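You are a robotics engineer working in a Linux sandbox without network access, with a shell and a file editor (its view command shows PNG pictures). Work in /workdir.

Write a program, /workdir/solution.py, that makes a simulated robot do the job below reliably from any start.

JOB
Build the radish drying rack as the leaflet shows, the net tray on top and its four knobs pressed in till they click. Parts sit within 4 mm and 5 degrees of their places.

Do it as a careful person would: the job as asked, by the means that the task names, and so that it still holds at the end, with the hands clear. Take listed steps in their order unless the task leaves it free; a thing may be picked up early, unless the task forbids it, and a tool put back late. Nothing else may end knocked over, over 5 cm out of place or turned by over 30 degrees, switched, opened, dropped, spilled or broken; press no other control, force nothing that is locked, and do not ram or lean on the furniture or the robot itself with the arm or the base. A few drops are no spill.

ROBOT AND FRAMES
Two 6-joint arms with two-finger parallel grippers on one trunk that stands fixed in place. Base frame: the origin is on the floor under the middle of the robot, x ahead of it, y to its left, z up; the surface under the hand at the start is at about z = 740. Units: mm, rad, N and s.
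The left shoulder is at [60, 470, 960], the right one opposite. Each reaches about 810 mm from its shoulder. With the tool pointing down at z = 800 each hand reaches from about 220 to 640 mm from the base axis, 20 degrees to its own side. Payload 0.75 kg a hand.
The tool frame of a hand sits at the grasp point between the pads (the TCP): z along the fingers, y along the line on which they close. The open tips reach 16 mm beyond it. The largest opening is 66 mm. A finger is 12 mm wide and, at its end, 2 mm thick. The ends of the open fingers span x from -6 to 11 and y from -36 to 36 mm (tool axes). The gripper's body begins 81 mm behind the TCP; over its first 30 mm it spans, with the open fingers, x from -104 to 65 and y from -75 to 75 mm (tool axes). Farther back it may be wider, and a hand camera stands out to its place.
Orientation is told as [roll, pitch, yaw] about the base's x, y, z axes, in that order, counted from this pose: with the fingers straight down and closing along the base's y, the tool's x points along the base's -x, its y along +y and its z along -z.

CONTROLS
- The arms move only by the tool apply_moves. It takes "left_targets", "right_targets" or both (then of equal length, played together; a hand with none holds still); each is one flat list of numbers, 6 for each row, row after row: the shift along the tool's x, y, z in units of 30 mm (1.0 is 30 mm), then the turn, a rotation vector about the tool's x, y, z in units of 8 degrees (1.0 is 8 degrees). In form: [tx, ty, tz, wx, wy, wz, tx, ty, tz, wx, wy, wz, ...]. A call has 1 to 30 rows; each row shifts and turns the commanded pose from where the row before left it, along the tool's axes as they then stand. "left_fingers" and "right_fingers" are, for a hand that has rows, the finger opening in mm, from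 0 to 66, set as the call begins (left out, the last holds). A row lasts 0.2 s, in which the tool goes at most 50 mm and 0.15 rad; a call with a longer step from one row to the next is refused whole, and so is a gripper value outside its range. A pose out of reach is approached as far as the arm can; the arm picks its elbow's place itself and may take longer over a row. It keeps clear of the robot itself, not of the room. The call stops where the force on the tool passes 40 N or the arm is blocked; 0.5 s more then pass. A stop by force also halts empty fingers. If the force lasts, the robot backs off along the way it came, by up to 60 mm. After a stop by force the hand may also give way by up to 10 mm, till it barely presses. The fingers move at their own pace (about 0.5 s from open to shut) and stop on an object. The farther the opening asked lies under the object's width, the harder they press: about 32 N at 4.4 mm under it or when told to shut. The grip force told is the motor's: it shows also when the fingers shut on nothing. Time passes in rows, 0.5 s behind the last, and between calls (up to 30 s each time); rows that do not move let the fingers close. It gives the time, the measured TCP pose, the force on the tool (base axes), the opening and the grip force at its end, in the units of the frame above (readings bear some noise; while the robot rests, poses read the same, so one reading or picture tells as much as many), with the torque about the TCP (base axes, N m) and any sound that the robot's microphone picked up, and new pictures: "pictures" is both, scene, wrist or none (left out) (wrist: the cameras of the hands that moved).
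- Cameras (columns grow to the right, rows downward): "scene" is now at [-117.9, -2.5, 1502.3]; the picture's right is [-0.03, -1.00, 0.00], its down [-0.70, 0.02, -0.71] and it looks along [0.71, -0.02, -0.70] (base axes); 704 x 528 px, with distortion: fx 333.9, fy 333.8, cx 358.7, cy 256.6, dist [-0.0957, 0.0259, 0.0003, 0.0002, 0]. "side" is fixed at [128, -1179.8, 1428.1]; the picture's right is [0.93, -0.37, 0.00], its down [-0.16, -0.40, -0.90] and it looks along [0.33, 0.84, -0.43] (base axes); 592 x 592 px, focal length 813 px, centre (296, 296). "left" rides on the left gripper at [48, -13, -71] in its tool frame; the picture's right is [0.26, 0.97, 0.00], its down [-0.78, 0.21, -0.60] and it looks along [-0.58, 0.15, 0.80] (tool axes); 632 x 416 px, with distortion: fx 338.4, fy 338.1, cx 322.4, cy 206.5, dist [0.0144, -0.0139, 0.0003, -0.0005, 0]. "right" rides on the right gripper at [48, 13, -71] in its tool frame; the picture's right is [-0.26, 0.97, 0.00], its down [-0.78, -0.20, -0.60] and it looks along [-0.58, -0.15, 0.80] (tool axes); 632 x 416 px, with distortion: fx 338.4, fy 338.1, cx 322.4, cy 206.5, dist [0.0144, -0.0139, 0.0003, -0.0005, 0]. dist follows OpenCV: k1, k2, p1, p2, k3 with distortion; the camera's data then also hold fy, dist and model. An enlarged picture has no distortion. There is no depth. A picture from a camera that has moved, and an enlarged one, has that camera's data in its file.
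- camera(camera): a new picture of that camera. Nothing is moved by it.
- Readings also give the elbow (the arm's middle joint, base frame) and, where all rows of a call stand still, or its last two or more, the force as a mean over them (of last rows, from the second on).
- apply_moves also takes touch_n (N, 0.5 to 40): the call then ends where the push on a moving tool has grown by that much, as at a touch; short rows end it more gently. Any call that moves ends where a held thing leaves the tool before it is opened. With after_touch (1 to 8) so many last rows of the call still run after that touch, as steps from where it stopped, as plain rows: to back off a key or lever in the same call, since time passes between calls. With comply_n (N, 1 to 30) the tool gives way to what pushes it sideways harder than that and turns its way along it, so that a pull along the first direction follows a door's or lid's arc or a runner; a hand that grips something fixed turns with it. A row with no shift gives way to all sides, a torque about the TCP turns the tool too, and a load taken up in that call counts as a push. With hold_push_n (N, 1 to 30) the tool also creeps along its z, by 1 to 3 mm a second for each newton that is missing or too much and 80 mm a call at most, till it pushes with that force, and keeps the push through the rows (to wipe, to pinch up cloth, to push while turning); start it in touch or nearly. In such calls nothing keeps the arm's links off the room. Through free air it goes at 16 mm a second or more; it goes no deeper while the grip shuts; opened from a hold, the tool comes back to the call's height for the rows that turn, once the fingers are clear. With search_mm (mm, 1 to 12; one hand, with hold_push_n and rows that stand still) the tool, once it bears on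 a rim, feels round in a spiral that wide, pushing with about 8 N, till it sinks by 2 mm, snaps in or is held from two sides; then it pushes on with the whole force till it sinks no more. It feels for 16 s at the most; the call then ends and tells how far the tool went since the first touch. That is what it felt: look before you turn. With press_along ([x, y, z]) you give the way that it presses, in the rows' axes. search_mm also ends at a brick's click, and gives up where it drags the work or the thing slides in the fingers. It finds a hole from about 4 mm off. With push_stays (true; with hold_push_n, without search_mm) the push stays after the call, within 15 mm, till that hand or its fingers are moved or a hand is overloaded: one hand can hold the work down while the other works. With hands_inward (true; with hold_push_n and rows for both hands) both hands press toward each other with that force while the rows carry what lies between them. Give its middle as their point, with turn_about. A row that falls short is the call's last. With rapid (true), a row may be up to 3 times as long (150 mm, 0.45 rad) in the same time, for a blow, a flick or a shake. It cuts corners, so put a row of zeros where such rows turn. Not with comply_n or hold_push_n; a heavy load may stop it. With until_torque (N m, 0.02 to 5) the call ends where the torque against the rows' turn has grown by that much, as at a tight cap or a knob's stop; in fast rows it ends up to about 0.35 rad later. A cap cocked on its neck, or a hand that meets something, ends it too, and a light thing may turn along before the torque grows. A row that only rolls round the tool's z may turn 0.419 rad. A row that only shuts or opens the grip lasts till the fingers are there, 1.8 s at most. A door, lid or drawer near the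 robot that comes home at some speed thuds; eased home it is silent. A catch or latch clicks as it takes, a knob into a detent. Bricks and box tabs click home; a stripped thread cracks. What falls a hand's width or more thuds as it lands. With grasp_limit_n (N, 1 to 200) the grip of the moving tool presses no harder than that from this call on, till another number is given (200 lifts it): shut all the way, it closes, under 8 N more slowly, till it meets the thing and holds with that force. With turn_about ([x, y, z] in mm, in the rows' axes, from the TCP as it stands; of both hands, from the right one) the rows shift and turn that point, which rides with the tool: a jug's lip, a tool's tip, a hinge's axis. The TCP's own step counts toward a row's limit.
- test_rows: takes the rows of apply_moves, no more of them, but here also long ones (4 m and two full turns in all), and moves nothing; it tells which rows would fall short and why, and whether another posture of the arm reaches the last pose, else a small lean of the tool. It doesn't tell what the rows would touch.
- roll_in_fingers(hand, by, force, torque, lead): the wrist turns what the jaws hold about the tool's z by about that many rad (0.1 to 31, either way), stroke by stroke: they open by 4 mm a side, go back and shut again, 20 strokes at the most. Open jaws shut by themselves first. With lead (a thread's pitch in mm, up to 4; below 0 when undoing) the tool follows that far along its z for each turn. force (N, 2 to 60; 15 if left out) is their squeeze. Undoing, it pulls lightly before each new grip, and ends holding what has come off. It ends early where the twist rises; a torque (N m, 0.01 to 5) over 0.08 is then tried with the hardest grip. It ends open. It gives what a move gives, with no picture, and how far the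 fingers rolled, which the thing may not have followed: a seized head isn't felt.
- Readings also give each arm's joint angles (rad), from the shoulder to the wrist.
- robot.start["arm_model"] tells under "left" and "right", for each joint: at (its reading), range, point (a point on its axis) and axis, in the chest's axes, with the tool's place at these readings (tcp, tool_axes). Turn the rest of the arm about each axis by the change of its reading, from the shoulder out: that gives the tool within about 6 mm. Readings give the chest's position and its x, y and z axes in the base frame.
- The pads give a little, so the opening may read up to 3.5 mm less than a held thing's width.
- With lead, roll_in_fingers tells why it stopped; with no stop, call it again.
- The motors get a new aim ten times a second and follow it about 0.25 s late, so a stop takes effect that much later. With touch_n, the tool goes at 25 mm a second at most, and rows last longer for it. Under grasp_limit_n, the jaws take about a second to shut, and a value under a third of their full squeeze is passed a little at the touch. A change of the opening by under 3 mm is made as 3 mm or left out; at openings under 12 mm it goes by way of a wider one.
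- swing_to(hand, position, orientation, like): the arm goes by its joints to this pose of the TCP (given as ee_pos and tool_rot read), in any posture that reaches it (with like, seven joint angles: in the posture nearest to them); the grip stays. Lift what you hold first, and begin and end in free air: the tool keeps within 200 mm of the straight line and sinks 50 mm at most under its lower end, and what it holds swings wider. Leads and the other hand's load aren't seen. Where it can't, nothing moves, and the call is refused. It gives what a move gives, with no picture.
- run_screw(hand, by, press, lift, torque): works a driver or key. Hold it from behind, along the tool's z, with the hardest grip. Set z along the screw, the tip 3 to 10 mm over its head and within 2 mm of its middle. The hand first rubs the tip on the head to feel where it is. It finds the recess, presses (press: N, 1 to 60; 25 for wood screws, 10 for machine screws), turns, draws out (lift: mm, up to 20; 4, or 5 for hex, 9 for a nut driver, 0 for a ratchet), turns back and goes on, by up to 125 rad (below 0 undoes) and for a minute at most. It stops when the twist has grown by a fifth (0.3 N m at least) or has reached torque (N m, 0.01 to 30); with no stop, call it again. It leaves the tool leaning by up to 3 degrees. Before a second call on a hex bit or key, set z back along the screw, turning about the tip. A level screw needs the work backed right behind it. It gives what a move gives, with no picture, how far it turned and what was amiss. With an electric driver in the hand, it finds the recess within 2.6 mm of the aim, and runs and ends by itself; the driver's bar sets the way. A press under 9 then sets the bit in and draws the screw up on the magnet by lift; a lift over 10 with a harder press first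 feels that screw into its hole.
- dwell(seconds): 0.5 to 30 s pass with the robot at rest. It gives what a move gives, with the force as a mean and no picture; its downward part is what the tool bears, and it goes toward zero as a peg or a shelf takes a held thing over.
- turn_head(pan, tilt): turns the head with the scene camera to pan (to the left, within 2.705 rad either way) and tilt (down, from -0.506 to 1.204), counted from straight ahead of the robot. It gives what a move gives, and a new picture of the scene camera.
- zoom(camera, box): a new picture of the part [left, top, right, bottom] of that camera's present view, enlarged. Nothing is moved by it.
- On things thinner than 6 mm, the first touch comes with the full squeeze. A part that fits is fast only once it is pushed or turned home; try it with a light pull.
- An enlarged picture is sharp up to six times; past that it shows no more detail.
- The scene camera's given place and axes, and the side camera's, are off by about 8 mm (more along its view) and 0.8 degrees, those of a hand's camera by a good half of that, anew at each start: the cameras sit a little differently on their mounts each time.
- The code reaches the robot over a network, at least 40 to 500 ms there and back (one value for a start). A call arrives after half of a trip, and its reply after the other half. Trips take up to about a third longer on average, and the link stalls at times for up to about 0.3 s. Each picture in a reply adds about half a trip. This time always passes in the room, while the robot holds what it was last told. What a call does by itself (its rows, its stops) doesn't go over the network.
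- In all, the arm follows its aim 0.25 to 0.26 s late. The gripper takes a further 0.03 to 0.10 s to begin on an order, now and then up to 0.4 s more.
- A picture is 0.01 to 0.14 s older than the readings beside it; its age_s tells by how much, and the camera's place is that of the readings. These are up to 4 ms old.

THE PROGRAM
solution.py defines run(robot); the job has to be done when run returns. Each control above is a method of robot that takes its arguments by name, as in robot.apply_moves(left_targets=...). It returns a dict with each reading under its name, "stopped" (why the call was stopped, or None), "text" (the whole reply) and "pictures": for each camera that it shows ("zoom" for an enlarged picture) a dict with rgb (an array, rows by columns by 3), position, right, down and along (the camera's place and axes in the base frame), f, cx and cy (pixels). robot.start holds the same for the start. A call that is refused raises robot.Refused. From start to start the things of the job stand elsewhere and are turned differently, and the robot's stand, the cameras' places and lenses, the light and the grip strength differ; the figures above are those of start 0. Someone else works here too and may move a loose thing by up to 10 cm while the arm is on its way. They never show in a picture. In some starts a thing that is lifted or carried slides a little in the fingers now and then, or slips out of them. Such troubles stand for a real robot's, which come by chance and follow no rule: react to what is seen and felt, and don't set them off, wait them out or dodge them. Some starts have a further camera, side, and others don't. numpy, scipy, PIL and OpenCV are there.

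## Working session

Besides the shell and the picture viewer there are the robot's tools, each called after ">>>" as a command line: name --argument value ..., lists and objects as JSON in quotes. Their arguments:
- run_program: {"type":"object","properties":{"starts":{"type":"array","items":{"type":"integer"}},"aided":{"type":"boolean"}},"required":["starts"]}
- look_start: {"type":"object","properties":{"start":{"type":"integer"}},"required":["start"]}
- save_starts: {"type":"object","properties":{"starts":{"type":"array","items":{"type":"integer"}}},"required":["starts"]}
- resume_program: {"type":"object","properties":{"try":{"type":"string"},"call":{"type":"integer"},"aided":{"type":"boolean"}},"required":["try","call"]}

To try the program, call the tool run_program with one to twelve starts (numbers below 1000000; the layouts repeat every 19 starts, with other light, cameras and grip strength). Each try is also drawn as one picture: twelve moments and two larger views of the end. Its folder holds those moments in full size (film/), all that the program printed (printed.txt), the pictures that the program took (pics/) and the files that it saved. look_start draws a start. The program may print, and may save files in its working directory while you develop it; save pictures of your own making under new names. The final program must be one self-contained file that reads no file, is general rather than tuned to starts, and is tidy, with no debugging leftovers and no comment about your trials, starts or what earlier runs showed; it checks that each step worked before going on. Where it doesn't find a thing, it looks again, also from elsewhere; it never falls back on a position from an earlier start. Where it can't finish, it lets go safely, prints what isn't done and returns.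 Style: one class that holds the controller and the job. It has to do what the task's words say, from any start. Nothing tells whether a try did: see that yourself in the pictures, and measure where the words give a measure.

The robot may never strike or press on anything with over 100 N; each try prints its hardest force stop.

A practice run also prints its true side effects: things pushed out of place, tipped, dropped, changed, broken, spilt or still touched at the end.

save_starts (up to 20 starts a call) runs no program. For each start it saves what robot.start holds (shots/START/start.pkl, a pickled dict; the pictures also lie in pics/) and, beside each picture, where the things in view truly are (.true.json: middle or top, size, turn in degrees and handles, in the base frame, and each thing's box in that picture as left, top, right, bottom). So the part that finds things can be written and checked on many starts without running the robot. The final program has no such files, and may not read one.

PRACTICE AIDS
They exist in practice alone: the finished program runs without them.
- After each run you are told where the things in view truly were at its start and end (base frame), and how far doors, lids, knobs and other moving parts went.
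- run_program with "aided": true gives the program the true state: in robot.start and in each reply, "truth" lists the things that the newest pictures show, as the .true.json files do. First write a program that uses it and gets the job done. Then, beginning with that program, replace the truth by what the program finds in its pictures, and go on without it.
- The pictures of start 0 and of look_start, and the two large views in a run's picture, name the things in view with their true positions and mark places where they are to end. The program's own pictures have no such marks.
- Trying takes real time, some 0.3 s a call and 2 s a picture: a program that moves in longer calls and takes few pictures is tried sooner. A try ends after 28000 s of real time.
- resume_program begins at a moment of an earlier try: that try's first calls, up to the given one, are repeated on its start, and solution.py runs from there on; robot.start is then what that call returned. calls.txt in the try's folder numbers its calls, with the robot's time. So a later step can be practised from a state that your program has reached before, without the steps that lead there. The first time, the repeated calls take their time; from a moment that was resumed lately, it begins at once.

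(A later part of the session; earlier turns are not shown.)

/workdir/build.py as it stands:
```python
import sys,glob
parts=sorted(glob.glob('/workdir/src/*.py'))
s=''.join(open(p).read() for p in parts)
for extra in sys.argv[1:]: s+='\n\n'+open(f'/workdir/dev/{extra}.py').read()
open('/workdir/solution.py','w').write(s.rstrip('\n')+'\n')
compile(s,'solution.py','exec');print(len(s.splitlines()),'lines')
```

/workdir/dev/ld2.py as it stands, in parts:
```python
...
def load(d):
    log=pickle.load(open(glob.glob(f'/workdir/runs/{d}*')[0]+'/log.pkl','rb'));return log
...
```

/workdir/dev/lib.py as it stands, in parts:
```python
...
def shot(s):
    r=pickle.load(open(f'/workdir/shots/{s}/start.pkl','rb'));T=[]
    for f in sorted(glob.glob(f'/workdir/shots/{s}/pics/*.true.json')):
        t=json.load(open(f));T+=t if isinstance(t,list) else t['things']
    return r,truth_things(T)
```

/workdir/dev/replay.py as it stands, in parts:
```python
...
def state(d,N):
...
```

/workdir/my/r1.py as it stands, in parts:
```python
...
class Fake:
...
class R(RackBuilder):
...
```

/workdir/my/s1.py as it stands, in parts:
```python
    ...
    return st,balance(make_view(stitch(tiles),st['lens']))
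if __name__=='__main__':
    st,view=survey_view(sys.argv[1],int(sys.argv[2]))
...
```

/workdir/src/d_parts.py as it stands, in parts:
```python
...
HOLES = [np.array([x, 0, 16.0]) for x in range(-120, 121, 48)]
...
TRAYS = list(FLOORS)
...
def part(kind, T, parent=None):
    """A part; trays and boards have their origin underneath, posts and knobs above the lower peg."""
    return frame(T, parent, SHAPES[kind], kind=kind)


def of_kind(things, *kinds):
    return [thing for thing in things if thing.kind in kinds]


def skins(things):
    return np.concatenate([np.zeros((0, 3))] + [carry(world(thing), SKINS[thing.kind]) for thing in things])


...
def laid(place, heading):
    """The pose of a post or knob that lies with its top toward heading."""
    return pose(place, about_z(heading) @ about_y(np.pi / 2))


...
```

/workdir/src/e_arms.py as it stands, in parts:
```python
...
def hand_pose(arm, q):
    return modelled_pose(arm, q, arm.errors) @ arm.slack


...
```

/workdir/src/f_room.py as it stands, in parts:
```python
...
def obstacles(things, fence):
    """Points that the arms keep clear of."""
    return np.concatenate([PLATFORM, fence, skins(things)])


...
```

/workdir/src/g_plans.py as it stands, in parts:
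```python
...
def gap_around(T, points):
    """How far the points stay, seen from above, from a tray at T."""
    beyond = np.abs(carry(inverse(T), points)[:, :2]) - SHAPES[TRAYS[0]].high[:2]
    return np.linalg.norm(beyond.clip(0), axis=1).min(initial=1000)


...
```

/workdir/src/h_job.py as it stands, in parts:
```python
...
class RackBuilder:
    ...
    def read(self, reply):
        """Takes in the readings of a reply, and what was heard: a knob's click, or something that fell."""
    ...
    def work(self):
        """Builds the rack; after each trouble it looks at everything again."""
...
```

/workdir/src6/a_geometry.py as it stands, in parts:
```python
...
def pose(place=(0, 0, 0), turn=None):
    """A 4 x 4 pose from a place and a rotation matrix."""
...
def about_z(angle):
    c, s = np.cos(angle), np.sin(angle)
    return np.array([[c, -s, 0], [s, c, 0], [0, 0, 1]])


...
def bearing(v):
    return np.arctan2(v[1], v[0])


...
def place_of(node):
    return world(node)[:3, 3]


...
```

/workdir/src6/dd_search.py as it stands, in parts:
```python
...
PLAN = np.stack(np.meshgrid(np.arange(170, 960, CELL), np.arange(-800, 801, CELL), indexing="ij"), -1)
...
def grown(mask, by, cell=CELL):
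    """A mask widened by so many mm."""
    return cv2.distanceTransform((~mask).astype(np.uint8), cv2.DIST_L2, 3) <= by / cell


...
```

```bash
cd /workdir && cat my/r1.py; echo ------; cat my/r2.py; echo -----; cat dev/lib.py; ls dev my | head -120 | tr '\n' ' '
```

```text
# offline rehearsal of the planning, with perfect arms and no pictures
import sys;sys.path.insert(0,'/workdir/dev')
import lib
from lib import *
lib.aim_for=lambda arm,q:q
class Fake:
    Refused=KeyboardInterrupt
    def __init__(s,r): s.start=r
class R(RackBuilder):
    def send(s,arm,aims,opening=None,**k):
        arm.aim=arm.q=aims[-1].copy();arm.hand.T=hand_pose(arm,arm.q);s.rows+=len(aims);arm.force=np.zeros(3)
        if opening is not None: arm.width=opening or (WIDTHS[s.cur.kind]-1)
    def slide(s,arm,point,goal,*a):
        s.send(arm,[s.reach(arm,shifted(arm.hand.T,goal-carry(arm.hand.T,point)))])
    def bear(s,*a): pass
    def look(s,*a): s.snapped=True
    def see_neighbours(s,*a): pass
    def hand_view(s,*a): pass
    def check_hold(s,*a): return 1
    def see_lean(s,*a): return 0
    def calibrate(s):
        s.park(*s.arms);s.calibrated=True
        for arm in s.arms:
            tray=min(of_kind(s.things,*TRAYS),key=lambda t:np.linalg.norm(place_of(t)-arm.shoulder));n=0
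            heading = bearing(place_of(tray) - arm.shoulder);near = max(0.0, np.linalg.norm((place_of(tray) - arm.shoulder)[:2]) - 500)
            for ahead,height,turn,tilt,roll in TRAY_LOOKOUTS: n+=s.visit(arm,pose(place_of(tray)+about_z(heading)@(ahead-near,0,height),leaning(heading+turn,tilt,roll)))
            s.out.append(f'cal{n}');s.park(arm)
    def survey(s):
        s.park(*s.arms);s.awkward=[k for k in of_kind(s.things,'knob','post') if k.parent is None];s.surveyed=True
    def move(s,plan,seat,goal):
        if plan.cost==np.inf: return super().move(plan,seat,goal)
        s.cur=plan.thing;tag=plan.thing.kind[0]+('' if seat else '@%.0f,%.0f'%tuple(goal[:2,3]))
        T=best_leaving(plan.arm,plan.thing.kind,plan.hold,world(frame(goal,seat)),s.points(plan.thing))[1];L=part(plan.thing.kind,plan.hold)
        M=[shoulder_load(joints_for(plan.arm,X),L)/1000 for X in (world(plan.thing)@inverse(plan.hold),T)]
        s.out.append(f'{tag}:{plan.arm.name[0].upper()}{plan.cost:.1f}'+(f'({M[0]:.1f}>{M[1]:.1f})' if max(M)>13.3 else ''))
        try: super().move(plan,seat,goal)
        except RuntimeError as e: s.out.append(f'!!{e}');raise
    def seize(s,arm,t,h):
        s.cur=t
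        if t.kind==TRAYS[0]: s.out.append('d%.0f,%.0f,%.0f>%.0f,%.0f,%.0f:'%(*t.T[:2,3],np.degrees(bearing(t.T[:,0]))%180,*s.site[:2,3],np.degrees(bearing(s.site[:,0]))%180)+arm.name[0])
        return super().seize(arm,t,h)
    def press(s,k):
        try: super().press(k)
        except RuntimeError as e: s.out.append(f'!!{e}');raise
for n in map(int,sys.argv[1:]):
    d=glob.glob(f'/workdir/runs/02[23]_start{19+n%19}')[0];b=R(Fake(pickle.load(open(d+'/log.pkl','rb'))[0][2]))
    st=pickle.load(open(d+'/state.pkl','rb'));st.pop('unchecked');st.pop('clicks',0);b.__dict__.update(st);b.out=[];b.rows=0;t0=time.time()
    tt=of_kind(shot(n%19)[1],'knob');off=np.mean([place_of(k) for k in of_kind(b.things,'knob')],0)-np.mean([place_of(k) for k in tt],0)
    for a in b.arms: a.errors[6:8]=off[:2];a.hand.T=hand_pose(a,a.q)
    if n>=19:
        rng=np.random.default_rng(n)
        for _ in range(300):
            t=rng.choice([t for t in b.things if t.parent is None and t.kind!='board']);T=t.T;a=rng.uniform(0,7);t.T=shifted(pose(T[:3,3],about_z(rng.uniform(-.3,.3))@T[:3,:3]),rng.uniform(40,100)*np.array([np.cos(a),np.sin(a),0]))
            P=skins([t]);c=((P[:,:2]-PLAN[0,0])/4).astype(int).clip(0,np.array(b.table.shape)-1)
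            if KDTree(b.points(t)[:,:2]).query(P[:,:2])[0].min()>15 and b.table[c[:,0],c[:,1]].all() and min(np.linalg.norm(place_of(t)-a.shoulder) for a in b.arms)<740: b.out.append(f'moved {t.kind} {place_of(t)[:2].round()}');break
            t.T=T
    b.work();print(n,f'{time.time()-t0:.0f}s',b.rows,*b.out,flush=True)
    pickle.dump((b.things,b.fence,b.arms),open(f'/tmp/end{n}.pkl','wb'))
    im=np.full((800,1600,3),255,np.uint8);im[np.kron(b.table,np.ones((4,4)))[:790,:1600].nonzero()]=230
    for P,c in ((b.fence,(255,0,0)),(skins(b.things),(0,0,0))):
        for p in P: cv2.circle(im,(int(p[1]+800),int(p[0]-170)),1,c,-1)
    cv2.imwrite(f'/workdir/my/plan_{n}.png',cv2.resize(im[::-1,::-1],None,fx=.5,fy=.5,interpolation=cv2.INTER_AREA))
------
# rehearsal: a knob has fallen somewhere round the rack
import sys
src=open('/workdir/my/r1.py').read();exec(src[:src.index('for n in map(int')])
import copy,io,contextlib
N=int(sys.argv[1])
for n in map(int,sys.argv[2:]):
    d=glob.glob(f'/workdir/runs/02[23]_start{19+n%19}')[0];start=pickle.load(open(d+'/log.pkl','rb'))[0][2]
    for trial in range(N):
        b=R(Fake(start));st=pickle.load(open(d+'/state.pkl','rb'));st.pop('unchecked');st.pop('clicks',0);b.__dict__.update(st);b.out=[];b.rows=0;t0=time.time()
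        b.things,b.fence,b.arms=pickle.load(open(f'/tmp/end{n}.pkl','rb'));b.calibrated=True
        rng=np.random.default_rng(100*n+trial);k=of_kind(b.things,'knob')[rng.integers(4)];top=k.parent;p0=place_of(k);k.parent=None
        others=[t for t in b.things if t is not k]
        base=of_kind(b.things,TRAYS[0])[0];low=skins([base]+of_kind(b.things,'board'));tree=KDTree(low[:,:2])
        mode=['free','touch','net','nettouch'][trial%4]
        while True:
            h=rng.uniform(0,7)
            if mode.startswith('net'):
                P=carry(world(top),(rng.uniform(-100,100),rng.uniform(-58,58),FLOOR_TOP+11.65));k.T=laid(P,h)
                L=carry(inverse(world(top)),skins([k]));gap=min((np.array([106,64])-np.abs(L[:,:2]).max(0)).min(),KDTree(np.array(CORNERS)[:,:2]).query(L[:,:2])[0].min()-13.4)
                if 0<gap<(1.5 if mode=='nettouch' else 99): break
            else:
                P=np.r_[p0[:2]+rng.normal(0,70,2),751.65];k.T=laid(P,h);S=skins([k]);gap=tree.query(S[:,:2])[0].min()
                inside_=[np.all(np.abs(carry(inverse(world(t)),S)[:,:2])<t.shape.high[:2]-(9.4 if t is base else 0),1).any() for t in [base]+of_kind(b.things,'board')]
                if P[0]>240 and not any(inside_) and 1.5<gap<(3 if mode=='touch' else 999): break
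        b.clicked={0,1,2,3};b.site=world(base)
        o=io.StringIO()
        with contextlib.redirect_stdout(o): b.work()
        print(n,trial,mode,np.round(carry(inverse(base.T),P)),f'h{np.degrees(h-bearing(base.T[:,0]))%360:.0f} gap {gap:.0f}','OK' if 'is built' in o.getvalue() else 'FAIL '+o.getvalue().strip()[-45:],*b.out,f'{time.time()-t0:.0f}s',flush=True)
-----
import glob,time,pickle,json,sys
import os
for _p in sorted(glob.glob(os.environ.get('SRC','/workdir/src')+'/*.py')): exec(compile(open(_p).read(),_p,'exec'))
np.set_printoptions(precision=2,suppress=True,linewidth=170)
def draw(view,groups,scale=2):
    im=cv2.resize(view.rgb.clip(0,255).astype(np.uint8),None,fx=scale,fy=scale,interpolation=cv2.INTER_CUBIC)
    for g in groups:
        if g.view is not view: continue
        ok=(g.weight>0)&(np.abs(edge_gaps(g))<1.3) if hasattr(g,'weight') else np.ones(len(g.points),bool)
        for p,o in zip(edge_pixels(g),ok):
            cv2.circle(im,tuple(int(x) for x in np.round(((p+.5)*scale-.5)*16)),14 if scale<3 else 24,(0,255,0) if o else (255,0,255),-1,cv2.LINE_AA,4)
    return im
def mont(ims,n,path,scale=1):
    h=max(i.shape[0] for i in ims);w=max(i.shape[1] for i in ims)
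    ims=[np.pad(i,((0,h-i.shape[0]),(0,w-i.shape[1]),(0,0))) for i in ims]
    while len(ims)%n: ims.append(ims[0]*0)
    m=np.vstack([np.hstack(ims[i:i+n]) for i in range(0,len(ims),n)])
    if scale!=1: m=cv2.resize(m,None,fx=scale,fy=scale,interpolation=cv2.INTER_AREA if scale<1 else cv2.INTER_CUBIC)
    cv2.imwrite(path,m[...,::-1])
def truth_things(T):
    out=[];seen=set()
    for t in T:
        c=np.array(t['centre']);a=np.radians(t['yaw']);n=t['name']
        if (n,tuple(c)) in seen: continue
        seen.add((n,tuple(c)))
        if 'tray' in n: out.append(part(n,pose(c-[0,0,16],about_z(a))))
        elif 'knob' in n:
            R=about_z(a+np.pi)@about_y(np.pi/2);out.append(part('knob',pose(c-4.5*R[:,2],R)))
    P=np.array(sorted({tuple(t['centre']) for t in T if 'post' in t['name']}));dy=[o for o in out if o.kind=='drip tray'][0].T[1,3]
    for side in (P[P[:,1]>dy],P[P[:,1]<dy]):
        if len(side)<4: continue
        d=unit(side[-1]-side[0]);c=side.mean(0)-48*d
        b=part('board',pose([c[0],c[1],740],about_z(bearing(d))));out.append(b)
        for k in range(2,6): out.append(part('post',pose(HOLES[k]),b))
    return out
def shot(s):
    r=pickle.load(open(f'/workdir/shots/{s}/start.pkl','rb'));T=[]
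    for f in sorted(glob.glob(f'/workdir/shots/{s}/pics/*.true.json')):
        t=json.load(open(f));T+=t if isinstance(t,list) else t['things']
    return r,truth_things(T)
dev: base.py c1.py c2.py cfg5.py cfg6.py d1.py d2.py d3.py d4.py dbg.py e1.py e2.py e3.py e4.py e5.py e6.py e7.py e8.py hist.py j1.py j2.py j3.py j4.py jl.py ld.py ld2.py lib.py raw.py rawlib.py relook.py replay.py res.py snap.py sub.py t1.py t2.py t3.py t4.py t5.py t6.py t7.py t8.py vis.py w.py x1.py x2.py  my: a.png a1.py a2.py a3.py a4.py a5.py a6.py a7.py a8.py ag.py ag2.py b.png c.png c1.py c1.txt c2.txt calls.py col.py dip.py ed1.py ed2.py err2.pkl fingers.pkl g.png g1.py g2.py i1.py i2.py j1.py k1.py kfit.py l1.py l2.py l3.py l4.py l5.py l6.py l7.py l8.py leans.pkl m.png m.py mont0.png mont1.png mount2.pkl n1.py n2.py n3.py n4.py p1.py p2.py p3.py p4.py p5.py plan_0.png plan_1.png plan_10.png plan_11.png plan_12.png plan_13.png plan_14.png plan_15.png plan_16.png plan_17.png plan_18.png plan_2.png plan_3.png plan_4.png plan_5.png plan_6.png plan_7.png 
```

```bash
cd /workdir && cat src/dd_search.py; grep -n "MOVE knob" -A14 runs/074_start124/dbg.txt | tail -42 | cut -c1-220
```

```text
# ---------------------------------------------------------------- finding the parts

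CELL = 4.0
PLAN = np.stack(np.meshgrid(np.arange(170, 960, CELL), np.arange(-800, 801, CELL), indexing="ij"), -1)
MIDDLE = (np.abs(PLAN[..., 0] - 520) < 240) & (np.abs(PLAN[..., 1]) < 520)
LOOKS = np.array([(0, 0, 0), (-0.1, 0.35, 0.5), (-0.25, 0.46, 0.42), (-0.3, 0.42, 0.28), (-0.6, 0.5, 0.45),
                  (0.05, 0.17, 0.12), (-0.15, -0.41, 0.46), (-0.25, 1.0, 0.16), (-0.55, 0.17, 0.12)], np.float32)
LOOK_SPREAD = np.array([0.25, 0.11, 0.1], np.float32)
WOOD = [BAMBOO, BROWN, BOARD, HOLE]


def plan_pixels(view, height):
    """Where the cells of the plan, at a height above the table, lie in a view."""
    return project(view, np.dstack([PLAN, np.full(PLAN.shape[:2], TABLE_Z + height)]))


def balance(view):
    """Adds to a view its tints, told against the table's."""
    looks, pixels = tint(cv2.GaussianBlur(view.rgb, (0, 0), 0.8)), plan_pixels(view, 0)
    middle = sample(looks, pixels)[MIDDLE & inside(view, pixels)]
    bluer = middle[:, 1:].sum(1) <= np.percentile(middle[:, 1:].sum(1), 50)
    view.looks = looks - np.median(middle[bluer], axis=0)
    return view


def materials_at(view, pixels):
    """For each of an array of pixels, the share in which it looks like each material."""
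    gaps = (((sample(view.looks, pixels)[:, :, None] - LOOKS) / LOOK_SPREAD) ** 2).sum(-1)
    shares = np.exp((gaps.min(-1, keepdims=True) - gaps) / 2)
    return shares / shares.sum(-1, keepdims=True) * inside(view, pixels)[..., None]


def table_cells(view):
    """The cells of the plan that show the bare table, and all that lie on the table."""
    bare = materials_at(view, plan_pixels(view, 0))[..., TABLE] > 0.5
    _, patches = cv2.connectedComponents(grown(~grown(~bare, 10), 10).astype(np.uint8))
    top = np.isin(patches, patches[MIDDLE]) & (patches > 0)
    rim = cv2.convexHull(np.argwhere(top)[:, ::-1].astype(np.int32))
    return bare, cv2.fillConvexPoly(np.zeros(top.shape, np.uint8), rim, 1) > 0


def grown(mask, by, cell=CELL):
    """A mask widened by so many mm."""
    return cv2.distanceTransform((~mask).astype(np.uint8), cv2.DIST_L2, 3) <= by / cell


def covered(view, things, height):
    """The cells of the plan that these things cover in the view."""
    rays = sight_rays(view, plan_pixels(view, height).reshape(-1, 2))
    return (cast(things, place_of(view.camera), rays)[3] >= 0).reshape(PLAN.shape[:2])


def clutter(view, things, bare):
    """The cells of the plan that show something large besides the table and these things."""
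    return grown(~grown(bare | covered(view, things, 0), 28), 28)


def material_plan(view, things, height):
    """The materials' shares at a height above the table, apart from these things."""
    return materials_at(view, plan_pixels(view, height)) * ~covered(view, things, height)[..., None]


def best_outline(layers, table):
    """The pose on the table that best fits a pattern of rectangular bands, each (plan, outer, inner half sizes)."""
    cells = np.stack(np.meshgrid(*[CELL * np.arange(-46, 47)] * 2, indexing="ij"), -1)
    best = (-np.inf, None)
    for angle in np.radians(np.arange(-90, 90, 5)):
        local, score = np.abs(cells @ about_z(angle)[:2, :2]), 10.0 * table
        for plan, outer, inner in layers:
            band = (np.all(local < outer, -1) & ~np.all(local < inner, -1)).astype(np.float32)
            score += cv2.filter2D(plan.astype(np.float32), -1, band / band.sum(), borderType=cv2.BORDER_CONSTANT)
        place = PLAN.reshape(-1, 2)[score.argmax()]
        best = max(best, (score.max(), pose((*place, TABLE_Z), about_z(angle))), key=lambda b: b[0])
    return best[1]


def seek_tray(view, things, table, kind, height):
    """The likeliest pose on the table above which this tray stands at a height."""
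    plan = material_plan(view, things, height + 22)
    wood = plan[..., [BAMBOO, BROWN]].sum(-1)
    floor = plan[..., {METAL: [METAL, DARK], BAMBOO: WOOD, NET: [NET]}[FLOORS[kind]]].sum(-1)
    layers = [(wood, (115, 73), (105, 63)), (floor, (92, 50), 0), (-0.4 * wood, (148, 106), (138, 96))]
    return best_outline(layers, table)


def seek_board(view, things, table):
    """The likeliest pose of a peg board that is not among these things."""
    plan = material_plan(view, things, 16)
    wood = plan[..., WOOD].sum(-1) - 0.5 * plan[..., BAMBOO] + 0.5 * plan[..., [METAL, DARK]].sum(-1)  # it may glare
    layers = [(wood, (142, 19), 0), (0.5 * (plan[..., TABLE] - wood), (168, 46), (156, 34))]
    return best_outline(layers, ~grown(~table, 40))


def likeliest(view, things, guesses):
    """Of guesses, each a list of things, the one that makes the scene most like the view."""
    extent = project(view, skins(sum(guesses, [])))
    low, high = extent.min(0).clip(0, view.size), extent.max(0).clip(0, view.size) + 1
    step = max(1.5, np.sqrt(np.prod(high - low) / 6000))
    pixels = np.mgrid[low[0]:high[0]:step, low[1]:high[1]:step].reshape(2, -1).T
    eye, rays = place_of(view.camera), sight_rays(view, pixels)
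    seen = sample(view.looks, pixels[None])[0]
    depth, behind, _, _ = cast(things, eye, rays)
    misses = []
    for guess in guesses:
        reach, material, _, owner = cast(guess, eye, rays)
        material = np.where((owner >= 0) & (reach < depth + 3), material, behind)
        misses.append(np.minimum((((seen - LOOKS[material]) / LOOK_SPREAD) ** 2).sum(1), 16).sum())
    return guesses[int(np.argmin(misses))]


def borne_out(view, things, guess):
    """Draws a guess, whose first thing bears the others, onto the view; tells whether its edges are there."""
    groups, _ = fit([view], things + guess, [(guess[0], leeway(guess[0], 6, 3))], wanted=guess)
    share, count = agreement(groups)
    return share > 0.55 and count > 8


def sharpest(view, things, guesses):
    """Of guesses, each a list of things that are well placed, the one with which most edges are found."""
    scores = []
    for guess in guesses:
        groups = visible_edges(view, things + guess, things + guess, 3)
        for group in groups:
            find_edges(group, 2)
        share, count = agreement(groups, within=1.8)
        scores.append((share - 0.45) * count)
    return guesses[int(np.argmax(scores))]


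def occupants(view, things, holder, kind, seats, choose):
    """The posts or knobs that stand in a holder's seats; choose tells which of some guesses is best."""
    guesses = [part(kind, pose(seat), holder) for seat in seats]
    present = list(guesses)
    for guess in sorted(guesses, key=lambda g: -place_of(g)[0]) * 2:
        present = [other for other in present if other is not guess]
        present += choose(view, things + present, [[], [guess]])
    return present


def find_trays(view, table, kinds):
    """The trays of these kinds: stacked on their posts as far as the rack is built, or loose."""
    things = []
    for tier, kind in reversed(list(enumerate(TRAYS))):
        if kind not in kinds or of_kind(things, kind):
            continue
        guesses = [[part(kind, seek_tray(view, things, table, kind, 0))]]
        if tier:
            guesses.append(rack(seek_tray(view, things, table, kind, tier * TIER), tier + 1))
        guesses = [guess for guess in guesses if borne_out(view, things, guess)]
        if guesses:
            things += likeliest(view, things, guesses)
    return things


def find_board(view, things, table, known):
    """One more peg board with its posts, or nothing; at a known pose it may also be hidden."""
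    def with_posts(board):
        return [board] + occupants(view, things + [board], board, "post", HOLES, likeliest)

    sought, guesses = seek_board(view, things, table), []
    known = [T for T in known if all(np.linalg.norm((T - b.T)[:3, 3]) > 120 for b in of_kind(things, "board"))]
    for k, T in enumerate(known + [sought @ pose((shift, 0, 0)) for shift in (0, -48, 48)]):
        board = part("board", T)
        if borne_out(view, things, with_posts(board)):
            guesses.append(with_posts(board))
        elif k < len(known):
            guesses.append(with_posts(part("board", T)))
    return likeliest(view, things, guesses + [[]]) if guesses else []


def find_kit(view, table, kinds, boards):
    """The trays of these kinds and the boards, last seen at these poses, with the posts and knobs in them."""
    things = find_trays(view, table, kinds)
    for _ in range(COUNTS["board"]):
        things += find_board(view, things, table, boards)
    for base in of_kind(things, TRAYS[0]):
        top = top_tray(things, base)
        things += occupants(view, things, top, fastener(top), CORNERS, sharpest)
    return things


def strange_patches(view, things, materials, least):
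    """Rays to the patches of these materials, over least mm², that the things do not account for; largest first."""
    eye = place_of(view.camera)
    step = 3.0 * view.f / (1.3 * (eye[2] - TABLE_Z))
    pixels = np.mgrid[0:view.size[0]:step, 0:view.size[1]:step].T
    expected = cast(things, eye, sight_rays(view, pixels.reshape(-1, 2)))[1].reshape(pixels.shape[:2])
    strange = materials_at(view, pixels)[..., materials].sum(-1) > 0.6
    strange &= ~grown(np.isin(expected, materials), 4.5, 3.0)
    _, _, stats, centres = cv2.connectedComponentsWithStats(strange.astype(np.uint8))
    areas = 9 * stats[:, cv2.CC_STAT_AREA]
    return sight_rays(view, step * centres[[k for k in np.argsort(-areas) if k and least < areas[k] < 25 * least]])


def find_stray(view, things, table, kind):
    """One more post or knob that lies on the table, a tray or a board, or nothing."""
    materials, middle, least = ([RED], 7.0, 90) if kind == "knob" else (WOOD, POST_BODY / 2, 250)
    eye, radius = place_of(view.camera), WIDTHS[kind] / 2
    levels = {0, 16} | {round(place_of(tray)[2] - TABLE_Z + FLOOR_TOP) for tray in of_kind(things, *TRAYS)}
    for ray in strange_patches(view, things, materials, least):
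        guesses = [[]]
        for level in levels:
            place = eye + ray * (TABLE_Z + level + radius - eye[2]) / ray[2]
            below = cast(things, place, unit(np.array([(0.3, 0.2, -1), (-0.3, -0.2, -1), (0.2, -0.3, -1)])))[0].min()
            if np.abs(PLAN[table] - place[:2]).max(1).min() < CELL and below < 1.07 * radius + 5:
                guesses += [[part(kind, laid(place, heading) @ pose((0, 0, -middle)))]
                            for heading in np.radians(np.arange(0, 360, 20))]
                if kind == "knob":
                    guesses.append([part(kind, pose(place + (KNOB_HEAD - radius) * UP, TOOL_DOWN))])
        found = likeliest(view, things, guesses) if guesses[1:] else []
        if found and borne_out(view, things, found):
            return found
    return []


--
322:[616 1042s] MOVE knob 310.0 166.4 751.6 -> 393.5 91.1 954.6 left cost 2.7 tilt-in-hand 90
323-[618 1050s]   look l knob rel 0.9 0.8 0.0 moved 0.9 0.5 -0.0 a=0.93/86 all=0.93/86 
324-[618 1050s]     square n=0 off 0.1 0.5 0.6
325-[621 1053s]     settle z=18.4 n=1 off -0.7 0.1 -0.9 F -1.3 1.8 -0.5
326-[622 1054s]   grip 22.4
327-[625 1057s]     lift n=3 -0.2 0.1 29.1 F 0.7 -1.6 -1.3
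328-[626 1058s]   hold l 0.1 -0.5 -0.7 0.0 -0.2 -0.0 a=0.75/112
329-[629 1070s]   look l net tray rel -0.6 0.7 0.1 moved -0.5 0.6 0.0 a=0.83/292 all=0.78/357  hold 0.5 0.0 -0.5 0.0 0.1 0.2 a=0.76/103
330-[631 1072s]     settle z=232.4 n=2 off 2.2 1.4 -0.3 F -2.5 0.8 0.9
331-[632 1073s]     square n=1 off 0.2 0.3 0.1
332-[636 1076s]     glide n=4 from 1.1 -1.3 32.3 to -1.8 -0.1 15.4 F 0.2 0.0 1.5
333-[637 1077s]   look l net tray rel 0.2 -0.3 0.1 moved 0.1 -0.3 -0.0 a=0.72/259 all=0.68/334  hold 0.1 -0.1 -0.1 0.1 -0.1 0.1 a=0.65/100
334-[639 1079s]     glide n=2 from -1.6 0.5 15.5 to -1.0 1.2 12.1 F -1.2 0.2 0.6
335-[643 1082s]     glide n=4 from -1.0 1.2 12.1 to -0.1 1.1 3.2 F 0.8 0.1 1.0
336-[645 1084s]     glide n=2 from -0.1 1.1 3.2 to -0.5 0.6 0.6 F -0.5 0.3 1.7
--
348:[661 1108s] MOVE knob 295.7 -111.3 751.6 -> 527.7 -129.6 954.5 right cost 3.6 tilt-in-hand 90
349-[665 1125s]   look r knob rel -0.3 0.5 0.3 moved -0.2 0.5 0.0 a=0.99/88 all=0.99/88 
350-[665 1125s]     square n=0 off -0.4 1.0 -0.1
351-[670 1130s]     settle z=18.4 n=3 off 0.5 -0.2 0.6 F 0.1 -1.3 -0.2
352-[671 1131s]   grip 22.6
353-[674 1135s]     lift n=3 -0.8 0.1 30.2 F 0.1 1.3 -0.4
354-[675 1136s]   hold r 0.1 0.4 -0.8 -0.1 0.1 0.2 a=0.80/126
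355-[677 1148s] HEARD thud
356-[677 1148s] !!! the knob slipped out of the right hand < send<drive<travel<leave<leave<move<move
357-[684 1157s] survey {} drip tray 460,-20,0; board 420,-268,0; board 519,181,0; knob 411,252,12; knob 430,73,12 built 13
358:[684 1157s] MOVE knob 410.7 252.4 751.6 -> 391.3 -129.4 954.3 left cost 3.0 tilt-in-hand 78
359-[686 1169s]   look l knob rel 0.8 -0.0 0.3 moved 0.7 -0.0 -0.0 a=0.94/84 all=0.94/84 
360-[686 1169s]     square n=0 off 0.3 -0.4 -0.2
361-[691 1174s]     settle z=19.9 n=3 off -0.6 0.4 -0.2 F 0.3 0.3 -1.5
362-[692 1175s]   grip 22.4
363-[695 1178s]     lift n=3 -1.0 1.7 29.3 F 0.9 -0.9 -2.6
364-[696 1179s]   hold l -0.2 0.8 -0.9 -0.2 -0.3 -0.3 a=0.80/107
365-[700 1194s]   look l net tray rel -0.2 0.9 1.1 moved -0.1 0.7 0.0 a=0.85/203 all=0.72/302  hold 0.5 -0.0 0.6 0.1 0.5 0.1 a=0.72/98
366-[701 1196s]     settle z=232.0 n=1 off 0.2 -0.3 0.1 F -0.4 -0.3 1.3
367-[702 1197s]     square n=1 off -0.4 -0.0 0.1
368-[706 1200s]     glide n=4 from 1.1 -0.7 30.6 to -0.5 -0.4 16.7 F -0.5 -0.7 1.2
369-[707 1200s]   look l net tray rel 0.1 -0.2 0.1 moved 0.0 -0.0 -0.0 a=0.80/216 all=0.69/349  hold 0.0 -0.0 0.1 0.1 -0.2 -0.1 a=0.77/98
370-[710 1203s]     glide n=3 from -0.5 -0.1 16.8 to 0.1 0.4 11.2 F -0.4 0.8 1.4
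371-[713 1206s]     glide n=3 from 0.1 0.4 11.2 to 0.3 -0.3 7.8 F -1.6 2.3 3.6
372-[714 1206s]     glide n=1 from 0.3 -0.3 7.8 to 0.1 -0.7 0.1 F -1.0 0.8 1.2
```

```bash
cd /workdir && cat > my/lay.py <<'EOF'
import sys;sys.path.insert(0,'/workdir/dev')
from lib import *
for n in range(19):
    r,T=shot(n)
    f=lambda t:'%d,%d,%d'%(*place_of(t)[:2],np.degrees(bearing(t.T[:,2 if t.kind=='knob' else 0]))%(360 if t.kind=='knob' else 180))
    print(n,*[k[0]+':'+' '.join(f(t) for t in sorted(of_kind(T,k),key=lambda t:-t.T[1,3])) for k in TRAYS+['board','knob']])
EOF
python my/lay.py
```

```text
0 d:574,85,165 s:491,512,179 n:468,-360,138 b:561,332,12 524,-119,8 k:379,157,240 392,68,179 394,14,75 317,-167,168
1 d:592,-52,73 s:666,328,61 n:525,-505,108 b:510,127,0 510,-267,0 k:443,55,92 363,-64,74 424,-143,287 458,-306,310
2 d:487,-50,95 s:485,441,46 n:515,-419,132 b:573,146,9 487,-217,179 k:411,241,153 387,163,338 333,104,303 312,-131,320
3 d:469,99,6 s:549,465,94 n:492,-373,33 b:400,255,168 492,-138,176 k:693,206,152 509,-58,20 285,-77,51 367,-83,91
4 d:512,-11,163 s:552,510,90 n:522,-398,90 b:522,270,178 552,-180,175 k:416,176,129 653,144,25 336,-61,122 379,-280,329
5 d:561,42,43 s:538,455,167 n:470,-414,139 b:439,246,172 462,-171,178 k:330,136,315 365,66,345 377,-30,234 292,-88,117
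6 d:564,6,1 s:486,343,165 n:536,-404,177 b:519,163,11 530,-231,177 k:336,177,303 378,-71,131 468,-130,217 359,-378,263
7 d:499,20,107 s:492,481,42 n:548,-322,175 b:451,213,4 460,-167,0 k:346,265,191 351,32,126 672,-109,22 308,-249,305
8 d:495,68,143 s:621,443,168 n:436,-367,29 b:472,280,178 483,-110,0 k:299,348,100 307,179,252 463,-186,179 341,-204,13
9 d:577,93,123 s:632,495,70 n:467,-363,157 b:500,289,176 443,-148,0 k:435,471,15 338,201,6 398,-30,70 323,-32,113
10 d:459,-74,88 s:449,397,169 n:482,-506,67 b:523,181,4 421,-267,6 k:384,96,71 304,69,185 342,-58,106 297,-111,82
11 d:513,-101,100 s:587,263,15 n:438,-535,87 b:380,71,0 410,-317,0 k:370,271,102 357,-12,203 309,-114,136 340,-243,276
12 d:554,58,20 s:489,468,42 n:510,-428,83 b:473,215,179 510,-165,164 k:655,248,155 310,-7,97 357,-24,66 342,-259,18
13 d:587,186,71 s:509,619,51 n:499,-183,110 b:431,413,1 451,0,0 k:322,283,335 402,139,325 353,74,150 333,-95,173
14 d:597,70,19 s:511,414,4 n:483,-295,32 b:444,270,179 460,-117,0 k:666,262,0 341,22,96 393,-38,160 309,-47,310
15 d:558,-129,1 s:537,290,34 n:525,-495,141 b:512,90,5 428,-270,176 k:332,15,111 307,-36,270 366,-82,143 396,-137,86
16 d:519,190,175 s:560,572,15 n:450,-271,133 b:410,327,0 422,-78,177 k:626,339,116 260,221,221 297,101,13 536,20,156
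17 d:535,-41,81 s:505,354,129 n:525,-495,139 b:492,132,0 518,-229,0 k:310,122,102 333,30,4 321,-45,203 347,-317,270
18 d:468,-32,15 s:704,329,13 n:503,-453,149 b:460,177,0 509,-221,1 k:380,123,251 581,122,153 669,108,289 390,-180,87
```

```bash
cd /workdir && cat > my/r3.py <<'EOF'
# rehearsal on made-up layouts
import sys
src=open('/workdir/my/r1.py').read();exec(src[:src.index('for n in map(int')])
import io,contextlib
def made_up(n):
    d=glob.glob(f'/workdir/runs/02[23]_start{19+n%19}')[0];b=R(Fake(pickle.load(open(d+'/log.pkl','rb'))[0][2]))
    st=pickle.load(open(d+'/state.pkl','rb'));st.pop('unchecked');st.pop('clicks',0);b.__dict__.update(st);b.out=[];b.rows=0
    rng=np.random.default_rng(n);U=rng.uniform
    for a in b.arms: a.errors[6:8]=0;a.hand.T=hand_pose(a,a.q)
    def ok(new,things,gap):
        P=skins(new);c=((P[:,:2]-PLAN[0,0])/4).astype(int).clip(0,np.array(b.table.shape)-1)
        if not (~grown(~b.table,20))[c[:,0],c[:,1]].all(): return False
        if KDTree(obstacles(things,b.fence)[:,:2]).query(P[:,:2])[0].min()<gap: return False
        return all(gap_around(t.T,P)>gap for t in of_kind(things,*TRAYS)) and all(gap_around(t.T,skins(things))>gap for t in of_kind(new,*TRAYS))
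    while True:
        y=U(-130,190);things=[]
        def put(make,gap):
            for _ in range(60):
                new=make()
                if ok(new,things,gap): things.extend(new);return new[0]
        def tray(k,x,y): return [part(k,pose((x,y,740),about_z(U(0,np.pi))))]
        def board(y):
            B=part('board',pose((U(380,570),y,740),about_z(np.radians(rng.normal(0,6)))));return [B]+[part('post',pose(h),B) for h in HOLES[2:]]
        if not put(lambda:tray(TRAYS[0],U(460,600),y),10): continue
        L=put(lambda:board(y+U(140,250)),14);Rr=put(lambda:board(y-U(140,260)),14)
        if not L or not Rr: continue
        if not put(lambda:tray(TRAYS[1],U(450,700) if U()<.3 else U(450,560),min(620,L.T[1,3]+U(140,260))),14): continue
        if not put(lambda:tray(TRAYS[2],U(435,550),max(-540,Rr.T[1,3]-U(150,270))),14): continue
        def knob():
            p=np.array([U(260,470) if U()<.85 else U(470,700),y+U(-380,380),751.65])
            return [part('knob',laid(p,U(0,7)))] if min(np.linalg.norm((p-a.shoulder)[:2]) for a in b.arms)<700 else knob()
        if all(put(knob,14) for _ in range(4)): break
    b.things=things
    return b
if __name__=='__main__':
  for n in range(*map(int,sys.argv[1:3])):
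    b=made_up(n);t0=time.time();o=io.StringIO()
    with contextlib.redirect_stdout(o): b.work()
    print(n,'OK' if 'is built' in o.getvalue() else 'FAIL '+o.getvalue().strip()[-60:],f'{time.time()-t0:.0f}s',b.rows,*b.out,flush=True)
EOF
(OMP_NUM_THREADS=1 OPENBLAS_NUM_THREADS=1 nohup nice python my/r3.py 1000 1060 > my/r3_a.txt 2>&1 &) ; sleep 150; cat my/r3_a.txt; python build.py dbg w
```

```text
1000 OK 53s 2115 cal7 cal7 d545,37,85>460,10,90:l p:L0.9 p:L0.8 p:R0.9 p:R0.8 s:L2.4 p:L0.9 p:L1.0 p:R0.9 p:R1.5 n:R1.7 k:L2.7 k:L3.1 k:L3.6 k:L3.0
1001 OK 60s 2311 cal7 cal7 d462,66,34>440,25,90:l k@390,700:L2.6 k@390,320:L1.3 p:L1.0 p:L1.0 p:R0.9 p:R0.8 s:L0.9 p:L0.9 p:L0.8 p:R0.9 p:R0.9 n:R1.8 k:L2.7 k:L2.7 k:R3.2 k:L2.9
2257 lines
```

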